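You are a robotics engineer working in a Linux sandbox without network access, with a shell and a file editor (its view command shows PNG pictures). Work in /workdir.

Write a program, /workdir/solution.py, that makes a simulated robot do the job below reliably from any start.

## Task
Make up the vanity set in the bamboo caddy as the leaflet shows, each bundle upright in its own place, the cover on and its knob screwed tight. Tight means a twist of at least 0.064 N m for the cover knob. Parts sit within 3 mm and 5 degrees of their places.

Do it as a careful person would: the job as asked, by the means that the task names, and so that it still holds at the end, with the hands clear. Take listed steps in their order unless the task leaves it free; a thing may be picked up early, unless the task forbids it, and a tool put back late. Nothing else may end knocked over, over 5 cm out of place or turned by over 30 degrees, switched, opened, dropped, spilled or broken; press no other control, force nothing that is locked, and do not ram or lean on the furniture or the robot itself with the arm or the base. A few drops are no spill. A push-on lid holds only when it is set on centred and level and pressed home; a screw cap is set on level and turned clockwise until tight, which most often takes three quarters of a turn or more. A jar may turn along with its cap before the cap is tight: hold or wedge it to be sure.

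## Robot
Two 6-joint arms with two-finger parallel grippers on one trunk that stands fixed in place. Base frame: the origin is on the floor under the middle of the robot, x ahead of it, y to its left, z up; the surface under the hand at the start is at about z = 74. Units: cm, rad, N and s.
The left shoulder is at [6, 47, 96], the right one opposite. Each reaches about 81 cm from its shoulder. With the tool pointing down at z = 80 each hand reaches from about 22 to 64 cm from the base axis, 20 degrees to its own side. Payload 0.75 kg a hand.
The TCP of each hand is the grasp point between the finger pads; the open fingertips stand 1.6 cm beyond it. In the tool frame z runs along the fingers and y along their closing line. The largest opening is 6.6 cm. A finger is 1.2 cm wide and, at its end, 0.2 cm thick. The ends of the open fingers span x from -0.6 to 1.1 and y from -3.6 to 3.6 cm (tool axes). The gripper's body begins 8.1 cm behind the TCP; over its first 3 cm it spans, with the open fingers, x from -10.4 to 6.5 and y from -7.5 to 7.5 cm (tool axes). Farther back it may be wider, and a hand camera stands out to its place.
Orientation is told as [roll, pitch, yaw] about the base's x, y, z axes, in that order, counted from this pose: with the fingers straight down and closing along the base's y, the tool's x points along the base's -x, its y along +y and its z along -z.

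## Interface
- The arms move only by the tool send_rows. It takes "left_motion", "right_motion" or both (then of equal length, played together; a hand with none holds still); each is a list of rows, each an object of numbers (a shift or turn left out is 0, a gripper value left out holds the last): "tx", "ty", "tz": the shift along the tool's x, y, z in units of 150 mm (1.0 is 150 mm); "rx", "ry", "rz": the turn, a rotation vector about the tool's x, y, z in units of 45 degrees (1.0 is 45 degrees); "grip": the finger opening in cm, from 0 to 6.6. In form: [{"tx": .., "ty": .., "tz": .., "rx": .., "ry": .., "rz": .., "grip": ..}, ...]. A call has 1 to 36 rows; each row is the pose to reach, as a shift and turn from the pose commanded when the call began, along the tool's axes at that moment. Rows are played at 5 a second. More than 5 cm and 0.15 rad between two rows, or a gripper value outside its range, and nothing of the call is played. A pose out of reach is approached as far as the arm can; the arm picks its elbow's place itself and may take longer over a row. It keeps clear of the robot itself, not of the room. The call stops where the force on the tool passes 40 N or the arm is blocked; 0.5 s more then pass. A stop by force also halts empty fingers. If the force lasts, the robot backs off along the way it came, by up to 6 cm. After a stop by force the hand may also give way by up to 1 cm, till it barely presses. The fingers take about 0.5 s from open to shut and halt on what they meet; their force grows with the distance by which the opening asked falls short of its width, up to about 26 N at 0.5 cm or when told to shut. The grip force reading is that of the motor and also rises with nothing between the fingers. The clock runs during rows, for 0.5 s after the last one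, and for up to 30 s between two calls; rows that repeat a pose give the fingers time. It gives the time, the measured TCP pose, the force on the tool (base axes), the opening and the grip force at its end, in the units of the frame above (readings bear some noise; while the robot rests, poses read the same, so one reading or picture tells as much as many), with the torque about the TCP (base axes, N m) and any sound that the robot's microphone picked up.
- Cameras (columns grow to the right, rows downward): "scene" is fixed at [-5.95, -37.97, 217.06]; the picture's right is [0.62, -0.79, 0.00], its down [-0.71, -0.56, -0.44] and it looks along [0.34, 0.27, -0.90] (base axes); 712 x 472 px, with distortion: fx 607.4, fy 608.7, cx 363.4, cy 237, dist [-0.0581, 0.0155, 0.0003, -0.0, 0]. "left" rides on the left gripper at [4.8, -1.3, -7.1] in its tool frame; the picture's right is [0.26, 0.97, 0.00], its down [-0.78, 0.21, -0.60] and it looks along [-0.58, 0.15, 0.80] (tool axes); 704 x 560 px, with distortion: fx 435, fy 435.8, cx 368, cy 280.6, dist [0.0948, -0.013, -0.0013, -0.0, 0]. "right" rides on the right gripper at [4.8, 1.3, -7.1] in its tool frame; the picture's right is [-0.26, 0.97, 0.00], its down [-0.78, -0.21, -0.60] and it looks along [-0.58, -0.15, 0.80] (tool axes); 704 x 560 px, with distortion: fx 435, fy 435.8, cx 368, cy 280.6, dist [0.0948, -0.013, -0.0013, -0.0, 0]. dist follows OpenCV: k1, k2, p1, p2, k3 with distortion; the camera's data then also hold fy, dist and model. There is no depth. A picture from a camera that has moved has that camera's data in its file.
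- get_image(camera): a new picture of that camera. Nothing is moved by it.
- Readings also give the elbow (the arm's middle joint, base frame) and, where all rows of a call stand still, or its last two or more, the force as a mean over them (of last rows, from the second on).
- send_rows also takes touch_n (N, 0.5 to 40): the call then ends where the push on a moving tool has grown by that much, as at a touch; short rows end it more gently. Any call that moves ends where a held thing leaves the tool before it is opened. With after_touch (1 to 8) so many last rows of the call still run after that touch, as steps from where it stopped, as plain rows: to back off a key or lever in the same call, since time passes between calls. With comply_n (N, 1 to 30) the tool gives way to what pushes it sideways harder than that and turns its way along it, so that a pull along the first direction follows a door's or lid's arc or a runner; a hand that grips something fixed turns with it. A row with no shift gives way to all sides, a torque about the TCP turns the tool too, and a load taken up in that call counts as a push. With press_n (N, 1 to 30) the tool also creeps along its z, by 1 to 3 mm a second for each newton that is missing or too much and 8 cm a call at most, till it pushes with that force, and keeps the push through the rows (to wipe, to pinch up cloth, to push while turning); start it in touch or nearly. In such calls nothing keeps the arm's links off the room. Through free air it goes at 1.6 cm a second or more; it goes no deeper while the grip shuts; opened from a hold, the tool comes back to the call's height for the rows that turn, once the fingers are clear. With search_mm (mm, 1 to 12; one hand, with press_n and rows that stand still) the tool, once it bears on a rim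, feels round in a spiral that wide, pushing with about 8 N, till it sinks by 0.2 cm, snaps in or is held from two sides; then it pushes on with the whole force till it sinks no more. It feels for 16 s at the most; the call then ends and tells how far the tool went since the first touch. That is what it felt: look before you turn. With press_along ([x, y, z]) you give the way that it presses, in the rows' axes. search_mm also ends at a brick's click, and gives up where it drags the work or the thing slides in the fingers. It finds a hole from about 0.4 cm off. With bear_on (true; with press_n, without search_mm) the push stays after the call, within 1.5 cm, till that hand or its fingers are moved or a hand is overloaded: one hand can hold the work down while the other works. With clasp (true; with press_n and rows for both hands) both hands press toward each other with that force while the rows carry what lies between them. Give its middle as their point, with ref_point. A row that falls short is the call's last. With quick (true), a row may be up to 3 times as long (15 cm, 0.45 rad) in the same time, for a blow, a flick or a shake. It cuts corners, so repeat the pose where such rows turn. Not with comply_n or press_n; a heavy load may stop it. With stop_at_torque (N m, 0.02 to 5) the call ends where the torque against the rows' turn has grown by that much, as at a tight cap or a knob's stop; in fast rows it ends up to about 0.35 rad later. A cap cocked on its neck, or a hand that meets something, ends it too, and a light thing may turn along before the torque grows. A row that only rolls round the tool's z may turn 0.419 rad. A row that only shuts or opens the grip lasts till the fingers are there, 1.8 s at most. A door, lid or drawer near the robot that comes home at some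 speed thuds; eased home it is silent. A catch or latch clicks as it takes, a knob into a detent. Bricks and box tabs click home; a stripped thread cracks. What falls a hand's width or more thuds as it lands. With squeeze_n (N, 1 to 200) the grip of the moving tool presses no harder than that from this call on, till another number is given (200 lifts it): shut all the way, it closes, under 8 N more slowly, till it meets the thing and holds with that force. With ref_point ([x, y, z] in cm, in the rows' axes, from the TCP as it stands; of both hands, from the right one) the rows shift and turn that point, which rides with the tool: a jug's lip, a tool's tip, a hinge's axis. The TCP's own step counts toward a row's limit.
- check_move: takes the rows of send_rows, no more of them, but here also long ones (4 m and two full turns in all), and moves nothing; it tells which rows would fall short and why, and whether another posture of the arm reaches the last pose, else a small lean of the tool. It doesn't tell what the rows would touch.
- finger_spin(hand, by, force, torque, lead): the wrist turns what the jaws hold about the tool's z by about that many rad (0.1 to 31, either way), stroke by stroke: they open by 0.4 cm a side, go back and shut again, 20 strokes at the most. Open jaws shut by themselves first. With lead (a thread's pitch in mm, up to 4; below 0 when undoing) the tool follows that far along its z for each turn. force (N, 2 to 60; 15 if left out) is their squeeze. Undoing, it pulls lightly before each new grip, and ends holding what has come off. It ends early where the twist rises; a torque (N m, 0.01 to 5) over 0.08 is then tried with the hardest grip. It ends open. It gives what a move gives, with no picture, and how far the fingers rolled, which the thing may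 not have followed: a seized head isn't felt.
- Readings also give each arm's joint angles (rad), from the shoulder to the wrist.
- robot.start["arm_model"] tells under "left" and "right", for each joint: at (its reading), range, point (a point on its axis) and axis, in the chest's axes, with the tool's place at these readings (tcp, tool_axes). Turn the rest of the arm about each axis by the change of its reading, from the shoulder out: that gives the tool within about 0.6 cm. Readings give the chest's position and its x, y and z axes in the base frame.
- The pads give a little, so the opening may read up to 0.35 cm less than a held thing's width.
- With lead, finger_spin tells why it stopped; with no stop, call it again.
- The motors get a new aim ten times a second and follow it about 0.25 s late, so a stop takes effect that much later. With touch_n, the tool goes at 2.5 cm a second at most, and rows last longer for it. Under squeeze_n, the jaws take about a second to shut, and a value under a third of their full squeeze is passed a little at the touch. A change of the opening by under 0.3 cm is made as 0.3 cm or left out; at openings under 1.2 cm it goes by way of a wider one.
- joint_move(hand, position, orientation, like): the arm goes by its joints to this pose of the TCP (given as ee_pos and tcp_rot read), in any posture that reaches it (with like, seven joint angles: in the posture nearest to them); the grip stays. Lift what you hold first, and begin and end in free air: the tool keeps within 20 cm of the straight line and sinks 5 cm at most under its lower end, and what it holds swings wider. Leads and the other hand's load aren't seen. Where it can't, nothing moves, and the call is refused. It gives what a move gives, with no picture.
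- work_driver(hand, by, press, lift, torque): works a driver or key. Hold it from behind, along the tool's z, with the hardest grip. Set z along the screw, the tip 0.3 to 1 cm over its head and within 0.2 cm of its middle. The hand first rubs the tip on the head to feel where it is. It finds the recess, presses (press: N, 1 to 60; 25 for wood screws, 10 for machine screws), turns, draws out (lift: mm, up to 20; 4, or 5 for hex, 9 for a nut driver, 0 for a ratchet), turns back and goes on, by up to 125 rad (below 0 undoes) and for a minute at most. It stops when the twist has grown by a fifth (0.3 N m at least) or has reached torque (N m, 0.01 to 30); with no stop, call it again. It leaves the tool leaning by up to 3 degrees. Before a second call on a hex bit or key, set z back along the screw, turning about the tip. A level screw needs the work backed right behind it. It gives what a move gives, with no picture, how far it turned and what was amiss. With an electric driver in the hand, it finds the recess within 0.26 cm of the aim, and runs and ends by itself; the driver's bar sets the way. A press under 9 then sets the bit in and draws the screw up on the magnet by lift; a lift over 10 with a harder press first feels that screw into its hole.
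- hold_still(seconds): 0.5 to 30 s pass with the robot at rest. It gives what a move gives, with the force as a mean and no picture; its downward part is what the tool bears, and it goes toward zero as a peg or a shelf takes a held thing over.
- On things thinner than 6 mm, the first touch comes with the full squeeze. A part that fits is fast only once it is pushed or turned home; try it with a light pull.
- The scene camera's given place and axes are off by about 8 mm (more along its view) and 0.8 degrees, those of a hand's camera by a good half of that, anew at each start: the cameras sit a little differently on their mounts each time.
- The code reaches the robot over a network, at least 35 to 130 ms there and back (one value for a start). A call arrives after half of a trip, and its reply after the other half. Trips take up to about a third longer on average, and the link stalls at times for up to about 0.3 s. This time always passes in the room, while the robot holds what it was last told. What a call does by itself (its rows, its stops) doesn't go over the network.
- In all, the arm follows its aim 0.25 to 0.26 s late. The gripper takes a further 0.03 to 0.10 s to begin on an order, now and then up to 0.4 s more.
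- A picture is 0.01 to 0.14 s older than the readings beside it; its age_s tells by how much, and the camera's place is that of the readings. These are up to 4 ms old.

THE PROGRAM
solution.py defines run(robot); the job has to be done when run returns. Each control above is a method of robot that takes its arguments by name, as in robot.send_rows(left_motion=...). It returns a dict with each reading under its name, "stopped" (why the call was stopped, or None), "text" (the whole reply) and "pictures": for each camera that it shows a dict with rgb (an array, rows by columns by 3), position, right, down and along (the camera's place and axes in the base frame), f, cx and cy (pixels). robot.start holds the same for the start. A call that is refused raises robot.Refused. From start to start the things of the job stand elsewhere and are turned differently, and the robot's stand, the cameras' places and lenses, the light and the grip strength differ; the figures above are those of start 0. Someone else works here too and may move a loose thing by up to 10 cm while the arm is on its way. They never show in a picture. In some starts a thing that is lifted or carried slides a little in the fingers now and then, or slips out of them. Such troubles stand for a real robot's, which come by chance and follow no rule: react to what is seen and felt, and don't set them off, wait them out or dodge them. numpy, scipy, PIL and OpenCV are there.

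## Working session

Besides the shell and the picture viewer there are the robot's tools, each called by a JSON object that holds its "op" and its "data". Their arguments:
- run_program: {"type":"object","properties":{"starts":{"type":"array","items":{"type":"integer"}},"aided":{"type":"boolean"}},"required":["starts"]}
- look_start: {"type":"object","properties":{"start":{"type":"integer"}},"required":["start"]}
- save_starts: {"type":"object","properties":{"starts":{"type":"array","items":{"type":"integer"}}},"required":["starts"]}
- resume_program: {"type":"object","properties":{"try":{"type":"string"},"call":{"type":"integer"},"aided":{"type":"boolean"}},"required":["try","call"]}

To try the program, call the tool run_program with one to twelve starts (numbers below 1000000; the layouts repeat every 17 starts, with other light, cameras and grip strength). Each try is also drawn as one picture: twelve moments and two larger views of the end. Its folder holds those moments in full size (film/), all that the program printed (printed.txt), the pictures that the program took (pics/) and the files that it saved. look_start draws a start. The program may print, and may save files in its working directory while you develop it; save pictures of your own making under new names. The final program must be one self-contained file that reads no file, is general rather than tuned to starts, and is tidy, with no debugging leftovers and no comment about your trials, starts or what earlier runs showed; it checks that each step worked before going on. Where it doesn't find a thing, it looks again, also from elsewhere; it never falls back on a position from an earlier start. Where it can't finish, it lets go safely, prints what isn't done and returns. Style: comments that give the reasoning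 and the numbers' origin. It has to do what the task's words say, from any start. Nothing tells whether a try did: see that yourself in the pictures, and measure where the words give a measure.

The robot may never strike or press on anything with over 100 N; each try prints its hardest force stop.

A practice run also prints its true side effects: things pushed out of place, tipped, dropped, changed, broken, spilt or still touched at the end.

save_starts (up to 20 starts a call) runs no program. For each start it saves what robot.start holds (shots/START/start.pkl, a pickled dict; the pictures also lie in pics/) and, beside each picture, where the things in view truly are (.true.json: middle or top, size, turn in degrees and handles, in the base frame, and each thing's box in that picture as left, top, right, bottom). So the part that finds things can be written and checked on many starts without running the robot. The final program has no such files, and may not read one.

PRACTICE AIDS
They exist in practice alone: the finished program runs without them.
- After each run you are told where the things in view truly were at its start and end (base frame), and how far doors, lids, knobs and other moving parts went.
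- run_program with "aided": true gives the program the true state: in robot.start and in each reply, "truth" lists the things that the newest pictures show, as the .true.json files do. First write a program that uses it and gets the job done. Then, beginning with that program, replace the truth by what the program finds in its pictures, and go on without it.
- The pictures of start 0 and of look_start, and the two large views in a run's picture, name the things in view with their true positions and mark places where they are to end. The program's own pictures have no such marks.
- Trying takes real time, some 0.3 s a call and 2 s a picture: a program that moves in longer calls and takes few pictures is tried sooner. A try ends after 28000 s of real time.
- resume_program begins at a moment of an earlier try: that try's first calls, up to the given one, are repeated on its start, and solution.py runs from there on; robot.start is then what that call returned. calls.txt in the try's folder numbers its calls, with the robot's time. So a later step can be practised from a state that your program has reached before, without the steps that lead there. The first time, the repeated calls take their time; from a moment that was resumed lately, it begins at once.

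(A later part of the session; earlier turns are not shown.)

```bash
cd /workdir && cat src/40_arm.py src/45_motion.py src/50_room.py
```

```text
# ---------------------------------------------------------------------------
# An arm: where its hand truly is, and how to get it somewhere.
# ---------------------------------------------------------------------------

# Each joint's axis and its place on the link before, as arm_model tells them.
LINKS = ((Z, (0, 0, 0)), (Y, (0, 0, 0)), (Y, (5.955, 0, 30)),
         (Z, (0, 0, 30)), (Y, (0, 0, 0)), (Z, (0, 0, 19.97)))
HAND_LENGTH = 19.97
# The joints' ranges, less the errors of their readings. The elbow stays 0.3 rad
# short of straight and the wrist 0.3 rad from its singular pose.
LOWEST = np.array([-2.8, -1.6, 0.5, -2.8, 0.3, -2.9])
HIGHEST = np.array([2.8, 1.19, 2.9, 2.8, 2.12, 2.9])
FINGERS_DOWN = np.diag([-1.0, 1.0, -1.0])
OPEN = 6.6
# The fingers' inner faces fall back from their tips, so they bear on their last centimetres.
PAD, TIP, CORNER = np.array([0.35, 0.0, 0.8]), np.array([0.35, 0.0, 1.4]), np.array([0.9, 0.0, 1.65])


def chain(q):
    """The frames behind the six joints, from the shoulder; the last is the tool."""
    frames = [np.eye(4)]
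    for joint, (axis, place) in enumerate(LINKS):
        frames.append(frames[-1] @ hinge(axis, q[..., joint], place))
    return np.stack(frames[1:], -3)


def angles_for(tool):
    """The joint angles, elbow up, for a tool pose in the shoulder's frame."""
    x, y, z = np.moveaxis(tool[..., :3, 3] - HAND_LENGTH * tool[..., :3, 2], -1, 0)
    upper, crook = np.hypot(5.955, 30), np.arctan2(5.955, 30)
    bend = np.arccos(np.clip((x * x + y * y + z * z - upper ** 2 - 30 ** 2) / (60 * upper), -1, 1))
    waist = np.arctan2(y, x)
    shoulder = np.arctan2(np.hypot(x, y), z) - np.arctan2(30 * np.sin(bend), upper + 30 * np.cos(bend)) - crook
    rest = hinge(Y, -shoulder - bend - crook) @ hinge(Z, -waist) @ tool
    return np.stack([waist, shoulder, bend + crook, np.arctan2(rest[..., 1, 2], rest[..., 0, 2]),
                     np.arccos(np.clip(rest[..., 2, 2], -1, 1)),
                     np.arctan2(rest[..., 2, 1], -rest[..., 2, 0])], -1)


def joint_twists(frames):
    """The twist, in the frame around the arm, that a radian of each joint gives."""
    return np.stack([adjoint(frames[..., joint, :, :])[..., 3 + axis]
                     for joint, (axis, _) in enumerate(LINKS)], -1)


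def within_range(q, slack=0.0):
    """Whether postures are allowed; in passing, the margins may be used up to some slack (rad)."""
    return ((q > LOWEST - slack) & (q < HIGHEST + slack / 4)).all(-1)


class Calibration:
    """Takes joint readings to true poses in the caddy's frame.

    The readings are off by the arm's stand, by an offset in each joint and by
    the seats of fingers and camera. These 24 errors are fitted to every sight
    of the board and of the fingers; then about 0.3 mm are left.
    """

    PRIOR = spread_of([2, 2, 0.8], [0.012, 0.012, 0.025],       # stand, as the scene camera tells it
                      [0.04, 0.015, 0.015, 0.08, 0.04, 0.05],    # joints
                      [0.08] * 3, [0.004] * 3,                   # fingers
                      [0.45] * 3, [0.007] * 3)                   # camera
    JOINT_NOISE = 0.0006  # rad; the readings come in steps of 0.0015

    def __init__(self, shoulder, mount):
        self.told_shoulder, self.told_mount = shoulder, mount
        self.errors, self.spread = np.zeros(24), self.PRIOR
        self.board_sights, self.finger_sights = [], []
        self.apply()

    def apply(self):
        stand, self.offsets, tip, seat = self.errors.reshape(4, 6)
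        self.shoulder = nudge(np.eye(4), stand) @ self.told_shoulder
        self.tip, self.mount = nudge(np.eye(4), tip), nudge(self.told_mount, seat)

    def frames(self, q):
        return self.shoulder @ chain(q + self.offsets)

    def tool(self, q):
        return self.frames(q)[..., -1, :, :] @ self.tip

    def angles(self, tool):
        return angles_for(inverse(self.shoulder) @ tool @ inverse(self.tip)) - self.offsets

    def slopes(self, q):
        """The camera's pose, and its twist in the caddy's frame for a unit of each error."""
        frames = self.frames(q)
        tool = frames[..., -1, :, :] @ self.tip
        camera = tool @ self.mount
        stand = np.broadcast_to(np.eye(6), q.shape[:-1] + (6, 6))
        return camera, np.concatenate([stand, joint_twists(frames), adjoint(tool), adjoint(camera)], -1)

    def noise(self, slopes):
        joints = slopes[..., 6:12] * self.JOINT_NOISE
        return joints @ np.swapaxes(joints, -1, -2)

    def camera(self, q):
        """The camera's pose, and the covariance of its twist in the caddy's frame."""
        camera, slopes = self.slopes(q)
        return camera, slopes @ self.spread @ slopes.T + 2 * self.noise(slopes)

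    def solve(self):
        """Gauss-Newton over all sights; each is a seen pose with its information and pull."""
        for _ in range(3):
            information = np.linalg.inv(self.PRIOR)
            pull = -information @ self.errors
            for seen, known, drawn in self.finger_sights:
                slopes = np.hstack([np.zeros((6, 18)), -adjoint(self.mount)])
                information += slopes.T @ known @ slopes
                pull += slopes.T @ (drawn - known @ twist_between(seen, inverse(self.mount)))
            if self.board_sights:
                q, seen, known, drawn = map(np.array, zip(*self.board_sights))
                camera, slopes = self.slopes(q)
                miss = twist_between(seen, inverse(camera))[..., None]
                # Sights from other postures count less, so what the model lacks stays local.
                distance = length((q - q[-1])[:, :5])[:, None, None]
                blend = np.linalg.inv(np.eye(6) + known @ self.noise(slopes) * (1 + 4 * distance))
                back = -np.swapaxes(slopes, 1, 2) @ blend
                information -= (back @ known @ slopes).sum(0)
                pull += (back @ (drawn[..., None] - known @ miss)).sum(0)[:, 0]
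            self.spread = np.linalg.inv(information)
            self.errors = self.errors + self.spread @ pull
            self.apply()


def tool_slopes(q, point=(0, 0, 0)):
    """How a point of the tool shifts and turns, in the shoulder's axes, for a radian of each joint."""
    frames = chain(q)
    return adjoint(pose(-carry(frames[-1], point))) @ joint_twists(frames)


class Friction:
    """Learns, by a Kalman filter, how far each joint stays behind its command.

    A joint rests anywhere in a band around the command and is dragged by the
    band's edge. The state holds each band's half width, its middle, its sag
    for each cm of the hand's lever, and a twist by which the whole aim is off.
    """

    # The same move, made again and again, scatters by this much at the tool (cm, rad) and in each joint.
    TOOL_SCATTER, JOINT_SCATTER = spread_of([0.07] * 3, [0.0025] * 3), spread_of([0.0017] * 6)

    def __init__(self):
        self.state = 1e-3 * np.r_[4, 13, 6.5, 1.5, 1.3, 4, np.zeros(6), 0, 0.2, 0.07, 0, 0.3, 0, np.zeros(6)]
        self.spread = spread_of([0.001] * 6, [0.004] * 6, [0.0001] * 6, [0.15] * 3, [0.005] * 3)

    @staticmethod
    def slopes(q, direction):
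        lever = -tool_slopes(q, (0, 0, -HAND_LENGTH / 2))[2]
        return np.hstack([-np.eye(6) * direction, np.eye(6), np.diag(lever), np.linalg.inv(tool_slopes(q))])

    def lag(self, q, direction):
        return self.slopes(q, direction) @ self.state

    def learn(self, q, direction, lag, travel):
        self.spread[6:12, 6:12] += 0.0005 ** 2 * (0.1 + 4 * travel) * np.eye(6)
        moved = direction != 0
        slopes = self.slopes(q, direction)[moved]
        miss = lag[moved] - slopes @ self.state
        doubt = (slopes @ self.spread @ slopes.T + self.JOINT_SCATTER[moved][:, moved]
                 + slopes[:, 18:] @ self.TOOL_SCATTER @ slopes[:, 18:].T)
        doubt *= max(1, miss @ np.linalg.solve(doubt, miss) / 20)  # a touch, not friction
        gain = np.linalg.solve(doubt, slopes @ self.spread).T
        self.state = self.state + gain @ miss
        self.spread = self.spread - gain @ slopes @ self.spread


def strides(path):
    """How far the tool goes between postures; a row may be 5 cm or 0.15 rad, so a radian counts 36 cm."""
    tools = chain(path)[:, -1]
    moves = twist_between(tools[:-1], tools[1:])
    return np.maximum(length(moves[:, :3]), 36 * length(moves[:, 3:]))


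class Arm:
    """Moves one arm by joint paths, with the joints' friction made up for."""

    # N m for a radian between command and reading, from pushing on the mat.
    STIFFNESS = np.array([43.0, 265.0, 227.0, 10.0, 37.0, 10.0])

    def __init__(self, robot, side):
        self.robot, self.side = robot, side
        self.sign = 1 if side == "right" else -1
        self.shoulder = pose((6, -47 * self.sign, 96))
        self.park = self.rest(np.array(robot.start["pictures"]["scene"]["position"]))
        self.friction, self.model, self.load = Friction(), None, None
        self.read(robot.start)
        self.command, self.adrift = self.q.copy(), False

    def rest(self, eye):
        """A folded posture. It turns away from the table if it would hide over a tenth of it from the scene camera."""
        rays = unit(np.array(list(product(range(25, 71, 5), range(-40, 41, 5), [MAT_HEIGHT]))) - eye)
        waists = self.sign * np.array([0.22, -0.25, -0.7])
        postures = [np.array([waist, -0.43, 2.1, 0, 1.48, waist]) for waist in waists]
        return min(postures, key=lambda q: max(np.mean(trace(self.screens(q), eye, rays)[-1] >= 0), 0.1))

    def screens(self, q):
        """[(shape, pose)] of the limbs and the hand in the base frame, as the readings tell them."""
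        frames = self.shoulder @ chain(q)
        return [(LIMB, frames[1]), (LIMB, frames[2]), (hand_shape(OPEN), frames[5])]

    def read(self, reply):
        # The third of the seven readings is a blank; the left arm counts its rolls the other way.
        self.q = np.delete(reply[self.side + "_joint angles"], 2) * [self.sign, 1, 1, self.sign, 1, self.sign]
        self.gap, self.reply = reply[self.side + "_finger_gap"], reply

    @property
    def tool(self):
        return self.model.tool(self.q)

    @property
    def parked(self):
        return length(self.q - self.park) < 0.2

    def send(self, commands, grip=None, **options):
        """Play joint commands as rows, each told from the pose commanded before the call."""
        commands = np.vstack([self.command, commands])
        commands = np.vstack([np.linspace(a, b, int(way / 4.5) + 2)[1:]
                              for a, b, way in zip(commands, commands[1:], strides(commands))])
        for part in np.array_split(commands, -(-len(commands) // 36)):
            steps = twist_between(chain(self.command)[-1], chain(part)[:, -1]) / np.repeat([15, np.pi / 4], 3)
            rows = [dict(zip(("tx", "ty", "tz", "rx", "ry", "rz"), map(float, step))) for step in steps]
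            if grip is not None:
                rows = [dict(row, grip=float(grip)) for row in rows]
            try:
                self.read(self.robot.send_rows(**{self.side + "_motion": rows}, **options))
            except self.robot.Refused as refusal:
                raise Trouble(f"a move was refused: {refusal}") from refusal
            self.command = part[-1]
            if self.reply["stopped"]:
                # The robot now takes the measured pose for its command, so the lag counts from here.
                self.command, self.friction = self.q.copy(), Friction()
                raise Trouble(self.reply["stopped"])
            if "out of reach" in self.reply["text"]:
                # The command now stands where the row fell short, which is not told.
                self.command, self.adrift = self.q - self.friction.lag(self.q, 0), True
                raise Trouble(f"the {self.side} arm fell short")

    def anchor(self):
        """Give the command as a pose in the base frame, so that it is known exactly again."""
        tool = self.shoulder @ chain(self.command)[-1]
        orientation = Rotation.from_matrix(tool[:3, :3] @ FINGERS_DOWN).as_euler("xyz").tolist()
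        with suppress(self.robot.Refused):
            self.read(self.robot.joint_move(hand=self.side, position=tool[:3, 3].tolist(), orientation=orientation,
                                            like=self.reply[self.side + "_joint angles"]))
            self.adrift, self.friction = False, Friction()

    def follow(self, path, step=3.5, grip=None, free=True, **options):
        """Go along a dense joint path, step cm a row at most, easing in and out. Free moves teach about friction."""
        path = np.vstack([self.q, path])
        way = np.r_[0, np.cumsum(strides(path) + 1e-9)]
        count = int(np.ceil(way[-1] / step)) + (3 if way[-1] > 0.7 else 1)
        speeds = np.minimum(1, np.minimum(np.arange(1, count + 1), np.arange(count, 0, -1)) ** 1.5 / 5)
        marks = way[-1] * np.cumsum(speeds) / speeds.sum()
        rows = np.array([np.interp(marks, way, joint) for joint in path.T]).T
        dragged, command, direction, commands = self.q, self.command, np.zeros(6), []
        for row in rows:
            # A joint keeps its command until it has to move by more than the readings' error.
            moving = np.abs(row - dragged) > np.where(direction * (row - dragged) > 0, 0, 0.001)
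            direction = np.where(moving, np.sign(row - dragged), direction)
            dragged = np.where(moving, row, dragged)
            command = np.where(moving, row - self.friction.lag(row, direction), command)
            commands.append(command)
        self.send(commands + [command] * (1 + (way[-1] > 3)), grip, **options)
        if free and direction.any():
            self.friction.learn(self.q, direction, self.q - command, length(self.q - path[0]))

    def straight(self, target, start=None):
        """The joint path on which the tool goes straight to a pose."""
        start = self.tool if start is None else start
        twist = twist_between(start, target)
        count = int(length(twist[:3]) / 0.5 + length(twist[3:]) / 0.05) + 2
        return self.model.angles(between(start, target, np.linspace(0, 1, count)))

    def line(self, target, step=1.5, **options):
        path = self.straight(target)
        if not within_range(path, 0.16).all():
            raise Trouble(f"the {self.side} arm does not reach")
        self.follow(path, step, **options)

    def aim(self, target, point=PAD, within=0.1, tries=5):
        """Bring a point of the tool over its place in the target pose, to within so many cm.

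        Each move lands about 0.7 mm off at random, so it is made again until one is good.
        """
        for _ in range(tries):
            miss = carry(self.tool, point) - carry(target, point)
            askew = length(twist_between(self.tool, target)[3:])
            if length(miss[:2]) < within and abs(miss[2]) < 0.17 and askew < 0.02:
                return True
            self.line(target, 1.0)
        return False

    def press(self, force, shifts=((0, 0, 0),)):
        """Push down with a force (N) from where the tool is, by the joints' springs, through some shifts."""
        slopes = adjoint(pose(-carry(self.tool, PAD))) @ joint_twists(self.model.frames(self.q))
        spring = -force * slopes[Z] / 100 / self.STIFFNESS
        path = self.model.angles(shifted(self.tool, np.array(shifts, float)))
        self.send(np.vstack([path, path[-1]]) + spring - self.friction.lag(self.q, np.tanh(spring / 0.002)))

    def relax(self):
        """Take out of the joints what spring their friction would not hold."""
        self.send([np.clip(self.command, *(self.q - self.friction.lag(self.q, 0.7 * side) for side in SIDES))])

    def grip(self, gap, squeeze=200):
        self.send([self.command] * 3, gap, squeeze_n=squeeze)
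        for _ in range(4):
            before = self.gap
            if abs(before - gap) < 0.1:
                break
            self.send([self.command] * 2)
            if abs(self.gap - before) < 0.02:
                break

    def mount(self):
        """The camera's pose on the tool, as the robot tells it."""
        start = self.robot.start
        axes = Rotation.from_euler("xyz", start[self.side + "_tcp_rot"]).as_matrix() @ FINGERS_DOWN
        return inverse(pose(start[self.side + "_ee_pos"], axes)) @ Picture(start["pictures"][self.side]).told_pose


# ---------------------------------------------------------------------------
# Keeping clear: the arm as balls, all else as boxes and cylinders.
# ---------------------------------------------------------------------------

class Blocks:
    """Obstacles, each a (pose, half sizes, round) triple."""

    def __init__(self, blocks):
        self.blocks = [(inverse(place).astype(np.float32), np.array(half, np.float32), is_round,
                        place[2, 3] + np.abs(place[2, :3]) @ half) for place, half, is_round in blocks]

    def distance(self, points, radii=0.0):
        """The gap (cm) from each ball to the nearest block or the table; 4 at most."""
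        points = np.asarray(points, np.float32)
        radii = np.broadcast_to(radii, points.shape[:-1])
        low = points[..., 2] - radii
        gap = np.minimum(low - TABLE_TOP, 4.0)
        for back, half, is_round, top in self.blocks:
            near = low < top + 4
            out = np.abs(carry(back, points[near]))
            if is_round:
                out[:, 0], out[:, 1] = length(out[:, :2]), -9
            out -= half
            gap[near] = np.minimum(gap[near], length(np.maximum(out, 0)) + np.minimum(out.max(1), 0) - radii[near])
        return gap


def block(xs, ys, zs):
    low, high = np.array([xs, ys, zs], float).T
    return pose((low + high) / 2), np.abs(high - low) / 2, False


MAT_BLOCK = block((-28, 28), (-14, 16), (-2, 0))
ANYWHERE = block((-50, 50), (-25, 30), (-2, 7.5))  # where a part may stand that is not found
BACK_OF_TABLE = block((-50, 50), (26, 60), (-2, 26))  # likewise for the leaflet
TRUNK_BLOCK = block((-40, 17.5), (-65, 65), (0, 83.8))  # in the base frame, as check_move outlines it
FIXED_BLOCKS = ([block((-8.1, 8.1), (a * 2.2, a * 2.9), (0, CADDY_RIM)) for a in SIDES]
                + [block((a * 7.4, a * 8.1), (-2.9, 2.9), (0, CADDY_RIM)) for a in SIDES]
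                + [block((a * 6.7, a * 8.8), (-3.6, 3.6), (0, 0.95)) for a in SIDES]
                + [block((-8, 8), (-2.8, 2.8), (0, CADDY_FLOOR))]
                + [block((x - 1.1, x + 1.1), (y - 2.8, y + 2.8), (0, HOLDER_RIM)) for x, y in HOLDERS])


@lru_cache(maxsize=None)
def finger_points(gap):
    """Points on the fingers, closer together than a divider is thick plus twice the margin."""
    points = []
    for side in SIDES:
        tip, back = finger_corners(side, gap, 7.2).reshape(2, 4, 3)
        points += [ring for share in np.linspace(0, 1, 11) ** 1.3 for corners in [tip + share * (back - tip)]
                   for ring in (corners, (corners + corners[[1, 3, 0, 2]]) / 2)]
    return np.vstack(points)


def hand_balls(gap, sign):
    """Rows of (x, y, z, radius) in the tool's frame: carriages, rail, bracket, camera, motor."""
    return np.array([(x, a * (gap / 2 + 2.6), -6.6, 1.7) for a in SIDES for x in (-1.3, 0.4)]
                    + [(x, y, -10.3, 2.4) for y in (-4.8, -1.6, 1.6, 4.8) for x in (-1.3, 1.0)]
                    + [(-5, 0, -11.2, 2.6), (-8, 0, -10.6, 2.8), (5.0, 1.3 * sign, -8.0, 1.8),
                       (0, 0, -14.5, 3.6), (0, 0, -19.5, 3.8)])


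def arm_balls(arm, q, gap):
    """Centres and radii of the balls of an arm, without its fingers, at one or many postures."""
    frames = arm.model.frames(q)
    hand = hand_balls(gap, arm.sign)
    forearm = [(0, 0, z) for z in np.linspace(0, 25, 6)]
    upper = [(0, 0, z) for z in np.linspace(0, 30, 6)]
    centres = [carry(frames[..., 5, :, :], hand[:, :3]), carry(frames[..., 2, :, :], forearm),
               carry(frames[..., 1, :, :], upper)]
    return np.concatenate(centres, -2), np.r_[hand[:, 3], [4.0] * 6, [5.0] * 6]


def arches(start, end):
    """Joint paths between two postures, from low to high."""
    for height in (0, 0.05, 0.1, 0.16, 0.24, 0.35, 0.5):
        for arch in height * np.array([(0, -1, 0, 0, 0, 0), (0, -1.6, 1.1, 0, 0.5, 0)])[:1 + (height > 0)]:
            corners = [start, start + arch, end + arch, end]
            yield np.vstack([np.linspace(a, b, int(np.abs(b - a) @ [40, 40, 30, 15, 15, 8]) + 2)
                             for a, b in zip(corners, corners[1:])])


def glides(arm, start, end):
    """Joint paths between two tool poses that stay low: straight, or around an end of the caddy."""
    for x, spin in [(0, 0), *product((20.5 * arm.sign, -20.5 * arm.sign), (0, 0.5, -0.5))]:
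        tools = between(start, end, (0, 1 / 3, 2 / 3, 1, 1))
        if x:
            tools[1:3] = hinge(Z, spin, [(x, y, 0) for y in tools[::4, 1, 3]]) @ pose(axes=tools[1:3, :3, :3])
            tools[1:4, 2, 3] = end[2, 3] + 1.2  # over the knob
        path = np.vstack([arm.straight(b, a) for a, b in zip(tools, tools[1:])])
        if within_range(path, 0.05).all() and np.abs(np.diff(path, axis=0)).max() < 0.5:
            yield path
```

```bash
cd /workdir && cat src/55_cell.py src/60_survey.py
```

```text
# ---------------------------------------------------------------------------
# What the robot knows of the table, and how it looks at it.
# ---------------------------------------------------------------------------

class Thing:
    """A loose part: its pose (None while it is not found) and how sure that is."""

    def __init__(self, name, kind, shape, half, x, foot):
        self.name, self.kind, self.shape = name, kind, shape
        self.half, self.is_round = np.array(half), kind in ("bundle", "knob")
        self.goal = pose((x, 0, foot + half[2]))
        self.place, self.last = None, None
        self.holder, self.held, self.grasp = None, None, None
        self.bearer = self.cap = None  # once they are screwed together: the knob's cover, and the cover's knob
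        self.grasps = grasps_of(self)

    def now(self):
        return self.holder.tool @ self.held if self.holder else self.place

    def lose(self):
        if self.now() is not None:
            self.last = self.now()
        if self.holder:
            self.holder.load = None
        self.place = self.holder = None

    def block(self):
        return self.now(), self.half, self.is_round

    def skin(self):
        """Points on the outline of its block, at most about a cm apart."""
        if self.is_round:
            ring = np.array([(np.cos(a), np.sin(a)) for a in np.arange(12) * np.pi / 6])
        else:
            xs, ys = (np.linspace(-1, 1, int(2 * h) + 2) for h in self.half[:2])
            ring = np.array([(x, y) for x in xs for y in ys if max(abs(x), abs(y)) == 1])
        return np.array([(x, y, z) for x, y in ring for z in np.linspace(-1, 1, 4)]) * self.half


class View:
    """A picture, its camera's pose, and the covariance of that pose's twist in the caddy's frame.

    Both are refined by the board if more than the share needed of its edges shows.
    """

    def __init__(self, cell, picture, camera, spread, needed, arm=None):
        self.picture, self.camera, self.spread, self.arm = picture, camera, spread, arm
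        self.hands = [(hand_shape(a.gap), a.tool) for a in cell.arms]
        self.hands += [(LIMB, frame) for a in cell.arms if not arm for frame in a.model.frames(a.q)[1:3]]
        self.board = Fit(picture, camera, BOARD, np.eye(4), cell.scenery(BOARD) + self.hands, spread, cell.rng)
        self.on_board = self.board.count > 40 and self.board.support > needed
        if self.on_board:
            self.camera = inverse(self.board.sight()[0])
            self.spread = np.linalg.inv(self.board.information + self.board.stiffness)
        if arm:
            self.gap, self.q = arm.gap, arm.q
            self.hands[cell.arms.index(arm)] = hand_shape(arm.gap), self.camera @ inverse(arm.model.mount)


class Sighting:
    """The twist by which a thing is off its expected place, from one view after the other.

    blurs holds for each view the covariance that its camera's own doubt adds to that twist.
    """

    def __init__(self, thing, place, prior, views, blurs, scenery, rng):
        self.twist, self.studs, spread = np.zeros(6), [], prior
        for view in views:
            others, here, blur = scenery + view.hands, nudge(place, self.twist), blurs[view]
            information, pull, trust = np.zeros((6, 6)), np.zeros(6), 1.0
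            if thing.kind == "cover":
                stud = (Fit(view.picture, view.camera, thing.cap, here, others, spread + blur, rng) if thing.cap
                        else StudFit(view.picture, view.camera, here, others, spread + blur))
                self.studs.append(stud.support)
                if stud.support > 0.3:
                    information, pull = stud.information, stud.pull
                trust = 0.02  # its edges lie in bands 3 mm wide, and it is chance which side of them shows
            doubt = np.linalg.inv(np.linalg.inv(spread + blur) + information)
            shift = doubt @ pull
            fit = Fit(view.picture, view.camera, thing.shape, nudge(here, shift), others, doubt, rng)
            if fit.count > 15 and fit.support > 0.28:
                information = information + trust * fit.information
                pull = pull + trust * (fit.pull + fit.information @ shift)
            blend = np.linalg.inv(np.eye(6) + information @ blur)
            spread = np.linalg.inv(np.linalg.inv(spread) + blend @ information)
            self.twist = self.twist + spread @ blend @ pull
        slop = spread_of([0.1 if thing.kind == "cover" else 0.02] * 3, [0.004] * 3)
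        self.fits = [Fit(view.picture, view.camera, thing.shape, nudge(place, self.twist), scenery + view.hands,
                         blurs[view] + slop, None) for view in views]
        count = sum(fit.count for fit in self.fits)
        self.support = self.share = sum(fit.support * fit.count for fit in self.fits) / max(count, 30)
        if self.studs:  # the cover's faint edges are met by chance twice as often
            self.support = max(*self.studs, self.support / 2) + 0.02
        self.agreed = all(fit.support > 0.42 for fit in self.fits if fit.count > 25)
        self.merit = (sum(fit.merit for fit in self.fits) * (0.3 if self.studs else 1) + 30 * sum(self.studs)
                      - self.twist @ np.linalg.solve(prior, self.twist) / 2)


class Cell:
    """The two arms, the board and the parts."""

    def __init__(self, robot):
        self.robot, self.rng = robot, np.random.default_rng(0)
        self.arms = [Arm(robot, "left"), Arm(robot, "right")]
        divider = Shape([box((-0.17, 0.17), (-2.14, 2.14), (-3.3, 3.3), "walnut")], 0.15, creased=False)
        self.dividers = [Thing(name, "divider", divider, (0.2, 2.15, 3.3), x, CADDY_FLOOR)
                         for name, x in zip(("left divider", "right divider"), SLOTS)]
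        # The leaflet shows the bundles in this order from the left, each in the middle of its third.
        self.bundles = [Thing(name, "bundle", shape, (1.85, 1.85, half), x, CADDY_FLOOR) for name, shape, half, x in (
            ("pink bundle", swab_shape("pink", "pink sticks", "pink tips"), 3.75, -5),
            ("pad stack", pad_shape(), 3.45, 0),
            ("black bundle", swab_shape("black", "sticks", "black"), 3.75, 5))]
        self.cover = Thing("cover", "cover", cover_shape(), (8.1, 2.9, 2.9), 0, CADDY_SHOULDER)
        self.knob = Thing("knob", "knob", knob_shape(), (1.4, 1.4, 1.3), 0, CADDY_SHOULDER + 5.85)
        self.things = self.dividers + self.bundles + [self.cover, self.knob]
        self.base = self.scene_camera = self.leaflet = self.lookout = None
        self.surveyed = self.inspected = self.tight = False

    def other(self, arm):
        return self.arms[arm is self.arms[0]]

    @property
    def covered(self):
        return self.cover.place is not None and in_caddy(self.cover.place)

    def besides(self, *things):
        """The other parts whose poses are known; a knob that is screwed on goes with its cover."""
        return [t for t in self.things if t not in things and (t.bearer or t) not in things and t.now() is not None]

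    def scenery(self, but=None):
        """[(shape, pose)] of all that is known, but for the board or one thing."""
        return ([(shape, np.eye(4)) for shape in (TABLE, BOARD) if shape is not but]
                + [(LEAFLET, self.leaflet)] * (self.leaflet is not None)
                + [(t.shape, t.now()) for t in self.besides(but)])

    def picture(self, camera):
        return Picture(self.robot.get_image(camera=camera)["pictures"][camera])

    def look(self, arm):
        """Take a picture with a hand camera; the board in it refines the arm's calibration."""
        # Once the search is narrow, fewer edges will do: the caddy has play in its blocks, so not all agree.
        needed = 0.45 if len(arm.model.board_sights) < 6 else 0.28
        view = View(self, self.picture(arm.side), *arm.model.camera(arm.q), needed, arm)
        if view.on_board:
            arm.model.board_sights.append((arm.q, *view.board.sight()))
            arm.model.solve()
        return view

    def looks(self, arm):
        """The views of the lookout, if one is posted, and of an arm."""
        return [self.look(a) for a in (self.lookout, arm) if a]

    def fit(self, thing, views, spread, needed=0.32):
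        """Fit a thing in some views and, if it is there, move it to where it is. Gives the sighting, or None.

        Over 0.4 of a part's edges mostly show; by chance 0.2 do on other things, and 0.1 on bare ground.
        """
        own = [view for view in views if thing.holder and view.arm is thing.holder]
        place = own[0].camera @ inverse(thing.holder.model.mount) @ thing.held if own else thing.now()
        back = adjoint(inverse(place))
        blurs = {view: back @ (view.spread + sum(v.spread for v in own)) @ back.T * (view not in own) for view in views}
        sightings = [Sighting(thing, place, spread, order, blurs, self.scenery(thing), rng)
                     for order, rng in [(views, None)] + [(views[i:] + views[:i], self.rng) for i in range(len(views))]]
        # A search can be lured to a neighbour's stronger edges, so it has to explain more than staying does.
        sightings[0].merit += 2
        best = max(sightings, key=lambda sighting: sighting.merit)
        if best.support < needed:
            return None
        if thing.holder:
            thing.held = nudge(thing.held, best.twist)
        else:
            thing.place = nudge(thing.place, best.twist)
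        return best

    # -- keeping clear ------------------------------------------------------

    def blocks(self, *but, mat=True):
        blocks = FIXED_BLOCKS + [(self.base @ TRUNK_BLOCK[0], *TRUNK_BLOCK[1:])] + [MAT_BLOCK] * mat
        blocks += [t.block() for t in self.besides(*but) if not t.holder]
        if any(t.now() is None for t in self.things):
            blocks.append(ANYWHERE)
        if self.leaflet is None:
            blocks.append(BACK_OF_TABLE)
        else:
            blocks.append((self.leaflet @ pose((0, 0, -3)), LEAFLET_HALF + (0.5, 1, 3.3), False))
        return Blocks(blocks)

    def room(self, arm, path, blocks, gap=None, alone=False):
        """For each posture, the least gap (cm) of the fingers, and that of the arm's bulk."""
        gap = arm.gap if gap is None else gap
        centres, radii = arm_balls(arm, path, gap)
        fingers = blocks.distance(carry(arm.model.tool(path), finger_points(round(gap, 1)))).min(-1)
        # The robot guards its trunk by its own readings, so it has to be clear by those as well.
        hand = np.vstack([hand_balls(gap, arm.sign), [(0, side * (gap / 2 + 0.5), 0, 1.3) for side in SIDES]])
        told = carry(arm.shoulder @ chain(path)[..., -1, :, :], hand[:, :3])
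        bulk = np.minimum(blocks.distance(centres, radii).min(-1),
                          Blocks([TRUNK_BLOCK]).distance(told, hand[:, 3]).min(-1))
        if alone:
            return fingers, bulk
        other = self.other(arm)
        others, other_radii = arm_balls(other, other.q, OPEN)
        apart = (length(centres[..., None, :] - others) - radii[:, None] - other_radii).min((-1, -2))
        # The fingers stand 6 cm out from the balls, on either hand.
        return fingers, np.minimum(bulk, apart - 9)

    def first_clear(self, arm, paths, margin, load, held, **options):
        """The first of some joint paths that keeps a margin (cm), or None. Its ends are as clear as they are."""
        blocks = self.blocks(load)
        for path in paths:
            room, tools = np.minimum(*self.room(arm, path, blocks, **options)), arm.model.tool(path)
            if load:
                room = np.minimum(room, blocks.distance(carry(tools @ held, load.skin())).min(-1))
            wanted = np.minimum(*[room[i] - 0.3 + 0.3 * length((tools - tools[i])[:, :3, 3]) for i in (0, -1)])
            if (room > np.minimum(wanted, margin)).all():
                return path
        return None

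    def route(self, arm, end):
        """A clear joint path to a posture, or None. The arm trails and, unless it is slow, cuts corners by 2 cm."""
        load, path = (arm.load, arm.load and arm.load.held), None
        if arm.load and by_stud(arm.load.grasp):
            path = self.first_clear(arm, glides(arm, arm.tool, arm.model.tool(end)), 0.6, *load)
        return self.first_clear(arm, arches(arm.q, end), 2.2, *load) if path is None else path

    def travel(self, arm, q, grip=None):
        if arm is self.lookout:
            self.lookout = None
        path, step = self.route(arm, q), 3.6 if not arm.load else 1.8 if by_stud(arm.load.grasp) else 2.8
        if path is None:  # a narrower way will do at half the speed
            ways = [*glides(arm, arm.tool, arm.model.tool(q)), *arches(arm.q, q)]
            path, step = self.first_clear(arm, ways, 1.2, arm.load, arm.load and arm.load.held), 1.5
        if path is None:
            raise Trouble(f"no clear way for the {arm.side} arm")
        arm.follow(path, step, grip)

    def park(self, arm):
        if not arm.parked:
            self.travel(arm, arm.park)
        if arm.adrift:
            arm.anchor()


# ---------------------------------------------------------------------------
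# Looking around.
# ---------------------------------------------------------------------------

def overview(cell):
    """A view of the scene camera, with both arms out of its way; the board tells where that camera is."""
    for arm in cell.arms:
        cell.park(arm)
    view = View(cell, cell.picture("scene"), cell.scene_camera, spread_of([0.5, 0.5, 1], [0.012] * 3), 0.35)
    if not view.on_board or (cell.surveyed and length(view.board.twist[:2]) > 0.6):
        cell.surveyed = False
        raise Trouble("the board is not where it was")
    return view


def viewpoints(cell, arm, target, distance):
    """Random postures from which an arm's camera sees a point from at least a distance, and their merits."""
    count, mount = 1500, arm.model.mount
    leans = turn(np.c_[cell.rng.uniform(-1.1, 1.1, (count, 2)), np.zeros(count)])
    axes = leans @ hinge(Z, cell.rng.uniform(-np.pi, np.pi, count))[:, :3, :3] @ FINGERS_DOWN
    # The fingers hide the picture's lower third, so the target is put above its middle.
    sight = axes @ mount[:3, :3] @ unit((0, -0.25, 1))
    far = distance * cell.rng.uniform(1, 1.4, (count, 1))
    q = arm.model.angles(pose(target - far * sight - axes @ mount[:3, 3], axes))
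    good = within_range(q) & (np.abs(q[:, 3]) < 1.6) & (np.abs(q[:, 5]) < 2.4) & (q[:, 2] > 0.75)
    good &= sight[:, 2] < -0.55
    return q[good], -0.15 * length(q[good] - arm.q) - far[good, 0] / distance


def go_to_best(cell, arm, q, merit, grip=None):
    """Travel to the best of some postures that is well clear of everything. Tells whether there is one."""
    roomy = np.minimum(*cell.room(arm, q, cell.blocks())) > 3.5
    for choice in q[roomy][np.argsort(-merit[roomy])[:40]]:
        if cell.route(arm, choice) is not None:
            cell.travel(arm, choice, grip)
            return True
    return False


def look_at(cell, arm, target, distance, earlier, grip=None):
    """Look at a point from about a distance, in a posture unlike those of earlier views. Gives one view or none."""
    q, merit = viewpoints(cell, arm, target, distance)
    merit += np.min([length((q - view.q) * (1, 1, 1, 0.7, 1, 0.4)) for view in earlier if view.arm is arm]
                    + [np.ones(len(q))], 0)
    return [cell.look(arm)] if go_to_best(cell, arm, q, merit, grip) else []


def post_lookout(cell, thing, end):
    """Bring the free hand's camera to where it sees a held part from the side, all the way down to its end.

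    The holding hand's own camera cannot tell a part that has slid from one that has swung.
    """
    holder, arm = thing.holder, cell.other(thing.holder)
    target = (thing.now()[:3, 3] + end[:3, 3]) / 2
    q, merit = viewpoints(cell, arm, target, 26)
    eyes = (arm.model.tool(q) @ arm.model.mount)[:, :3, 3]
    sights = unit(target - eyes)
    merit += 1.5 * length(np.cross(sights, unit(target - (holder.tool @ holder.model.mount)[:3, 3]))) + sights[:, 2]
    merit += np.minimum(np.abs(sights @ holder.tool[:3, 1]), 0.5)  # a swing in the grip shows along its axis
    points = thing.skin()[::5]
    for i in np.argsort(-merit)[:80]:
        for place in (thing.now(), end):
            rays = carry(place, points) - eyes[i]
            screens = cell.scenery(thing)[2:] + [(hand_shape(holder.gap), place @ inverse(thing.held))]
            merit[i] += np.mean(trace(screens, eyes[i], unit(rays))[0] > length(rays))
    cell.lookout = arm if go_to_best(cell, arm, q, merit, OPEN) else None


def seat_camera(cell, views):
    """Find the fingers' outlines, which tell where the camera sits on the hand.

    One view can take a finger's ridge for its outline, so each view's answer is tried in all.
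    """
    model = views[0].arm.model

    def fits(mount, spread):
        return [Fit(view.picture, view.camera, finger_shape(view.gap), view.camera @ inverse(mount),
                    cell.scenery(), spread, cell.rng) for view in views]

    wide = 2 * adjoint(model.mount) @ model.PRIOR[18:, 18:] @ adjoint(model.mount).T
    guesses = [inverse(fit.sight()[0]) for fit in fits(model.mount, wide)]
    best = max((fits(guess, wide / 400) for guess in guesses), key=lambda tried: sum(fit.support for fit in tried))
    model.finger_sights = [fit.sight() for fit in best if fit.count > 40 and fit.support > 0.5]
    model.solve()


def sweep(cell, arm):
    """Views of an arm's half of the table, from unlike postures and with several finger gaps."""
    views = []
    for x, y, distance, gap in ((0, 2, 36, OPEN), (14, 4, 34, OPEN), (24, -8, 30, 4.0), (4, -10, 28, OPEN),
                                (22, 14, 30, 3.0), (2, 12, 28, OPEN), (0, 0, 24, OPEN)):
        views += look_at(cell, arm, np.array([arm.sign * x, y, 2]), distance, views, gap)
    cell.park(arm)
    return views
```

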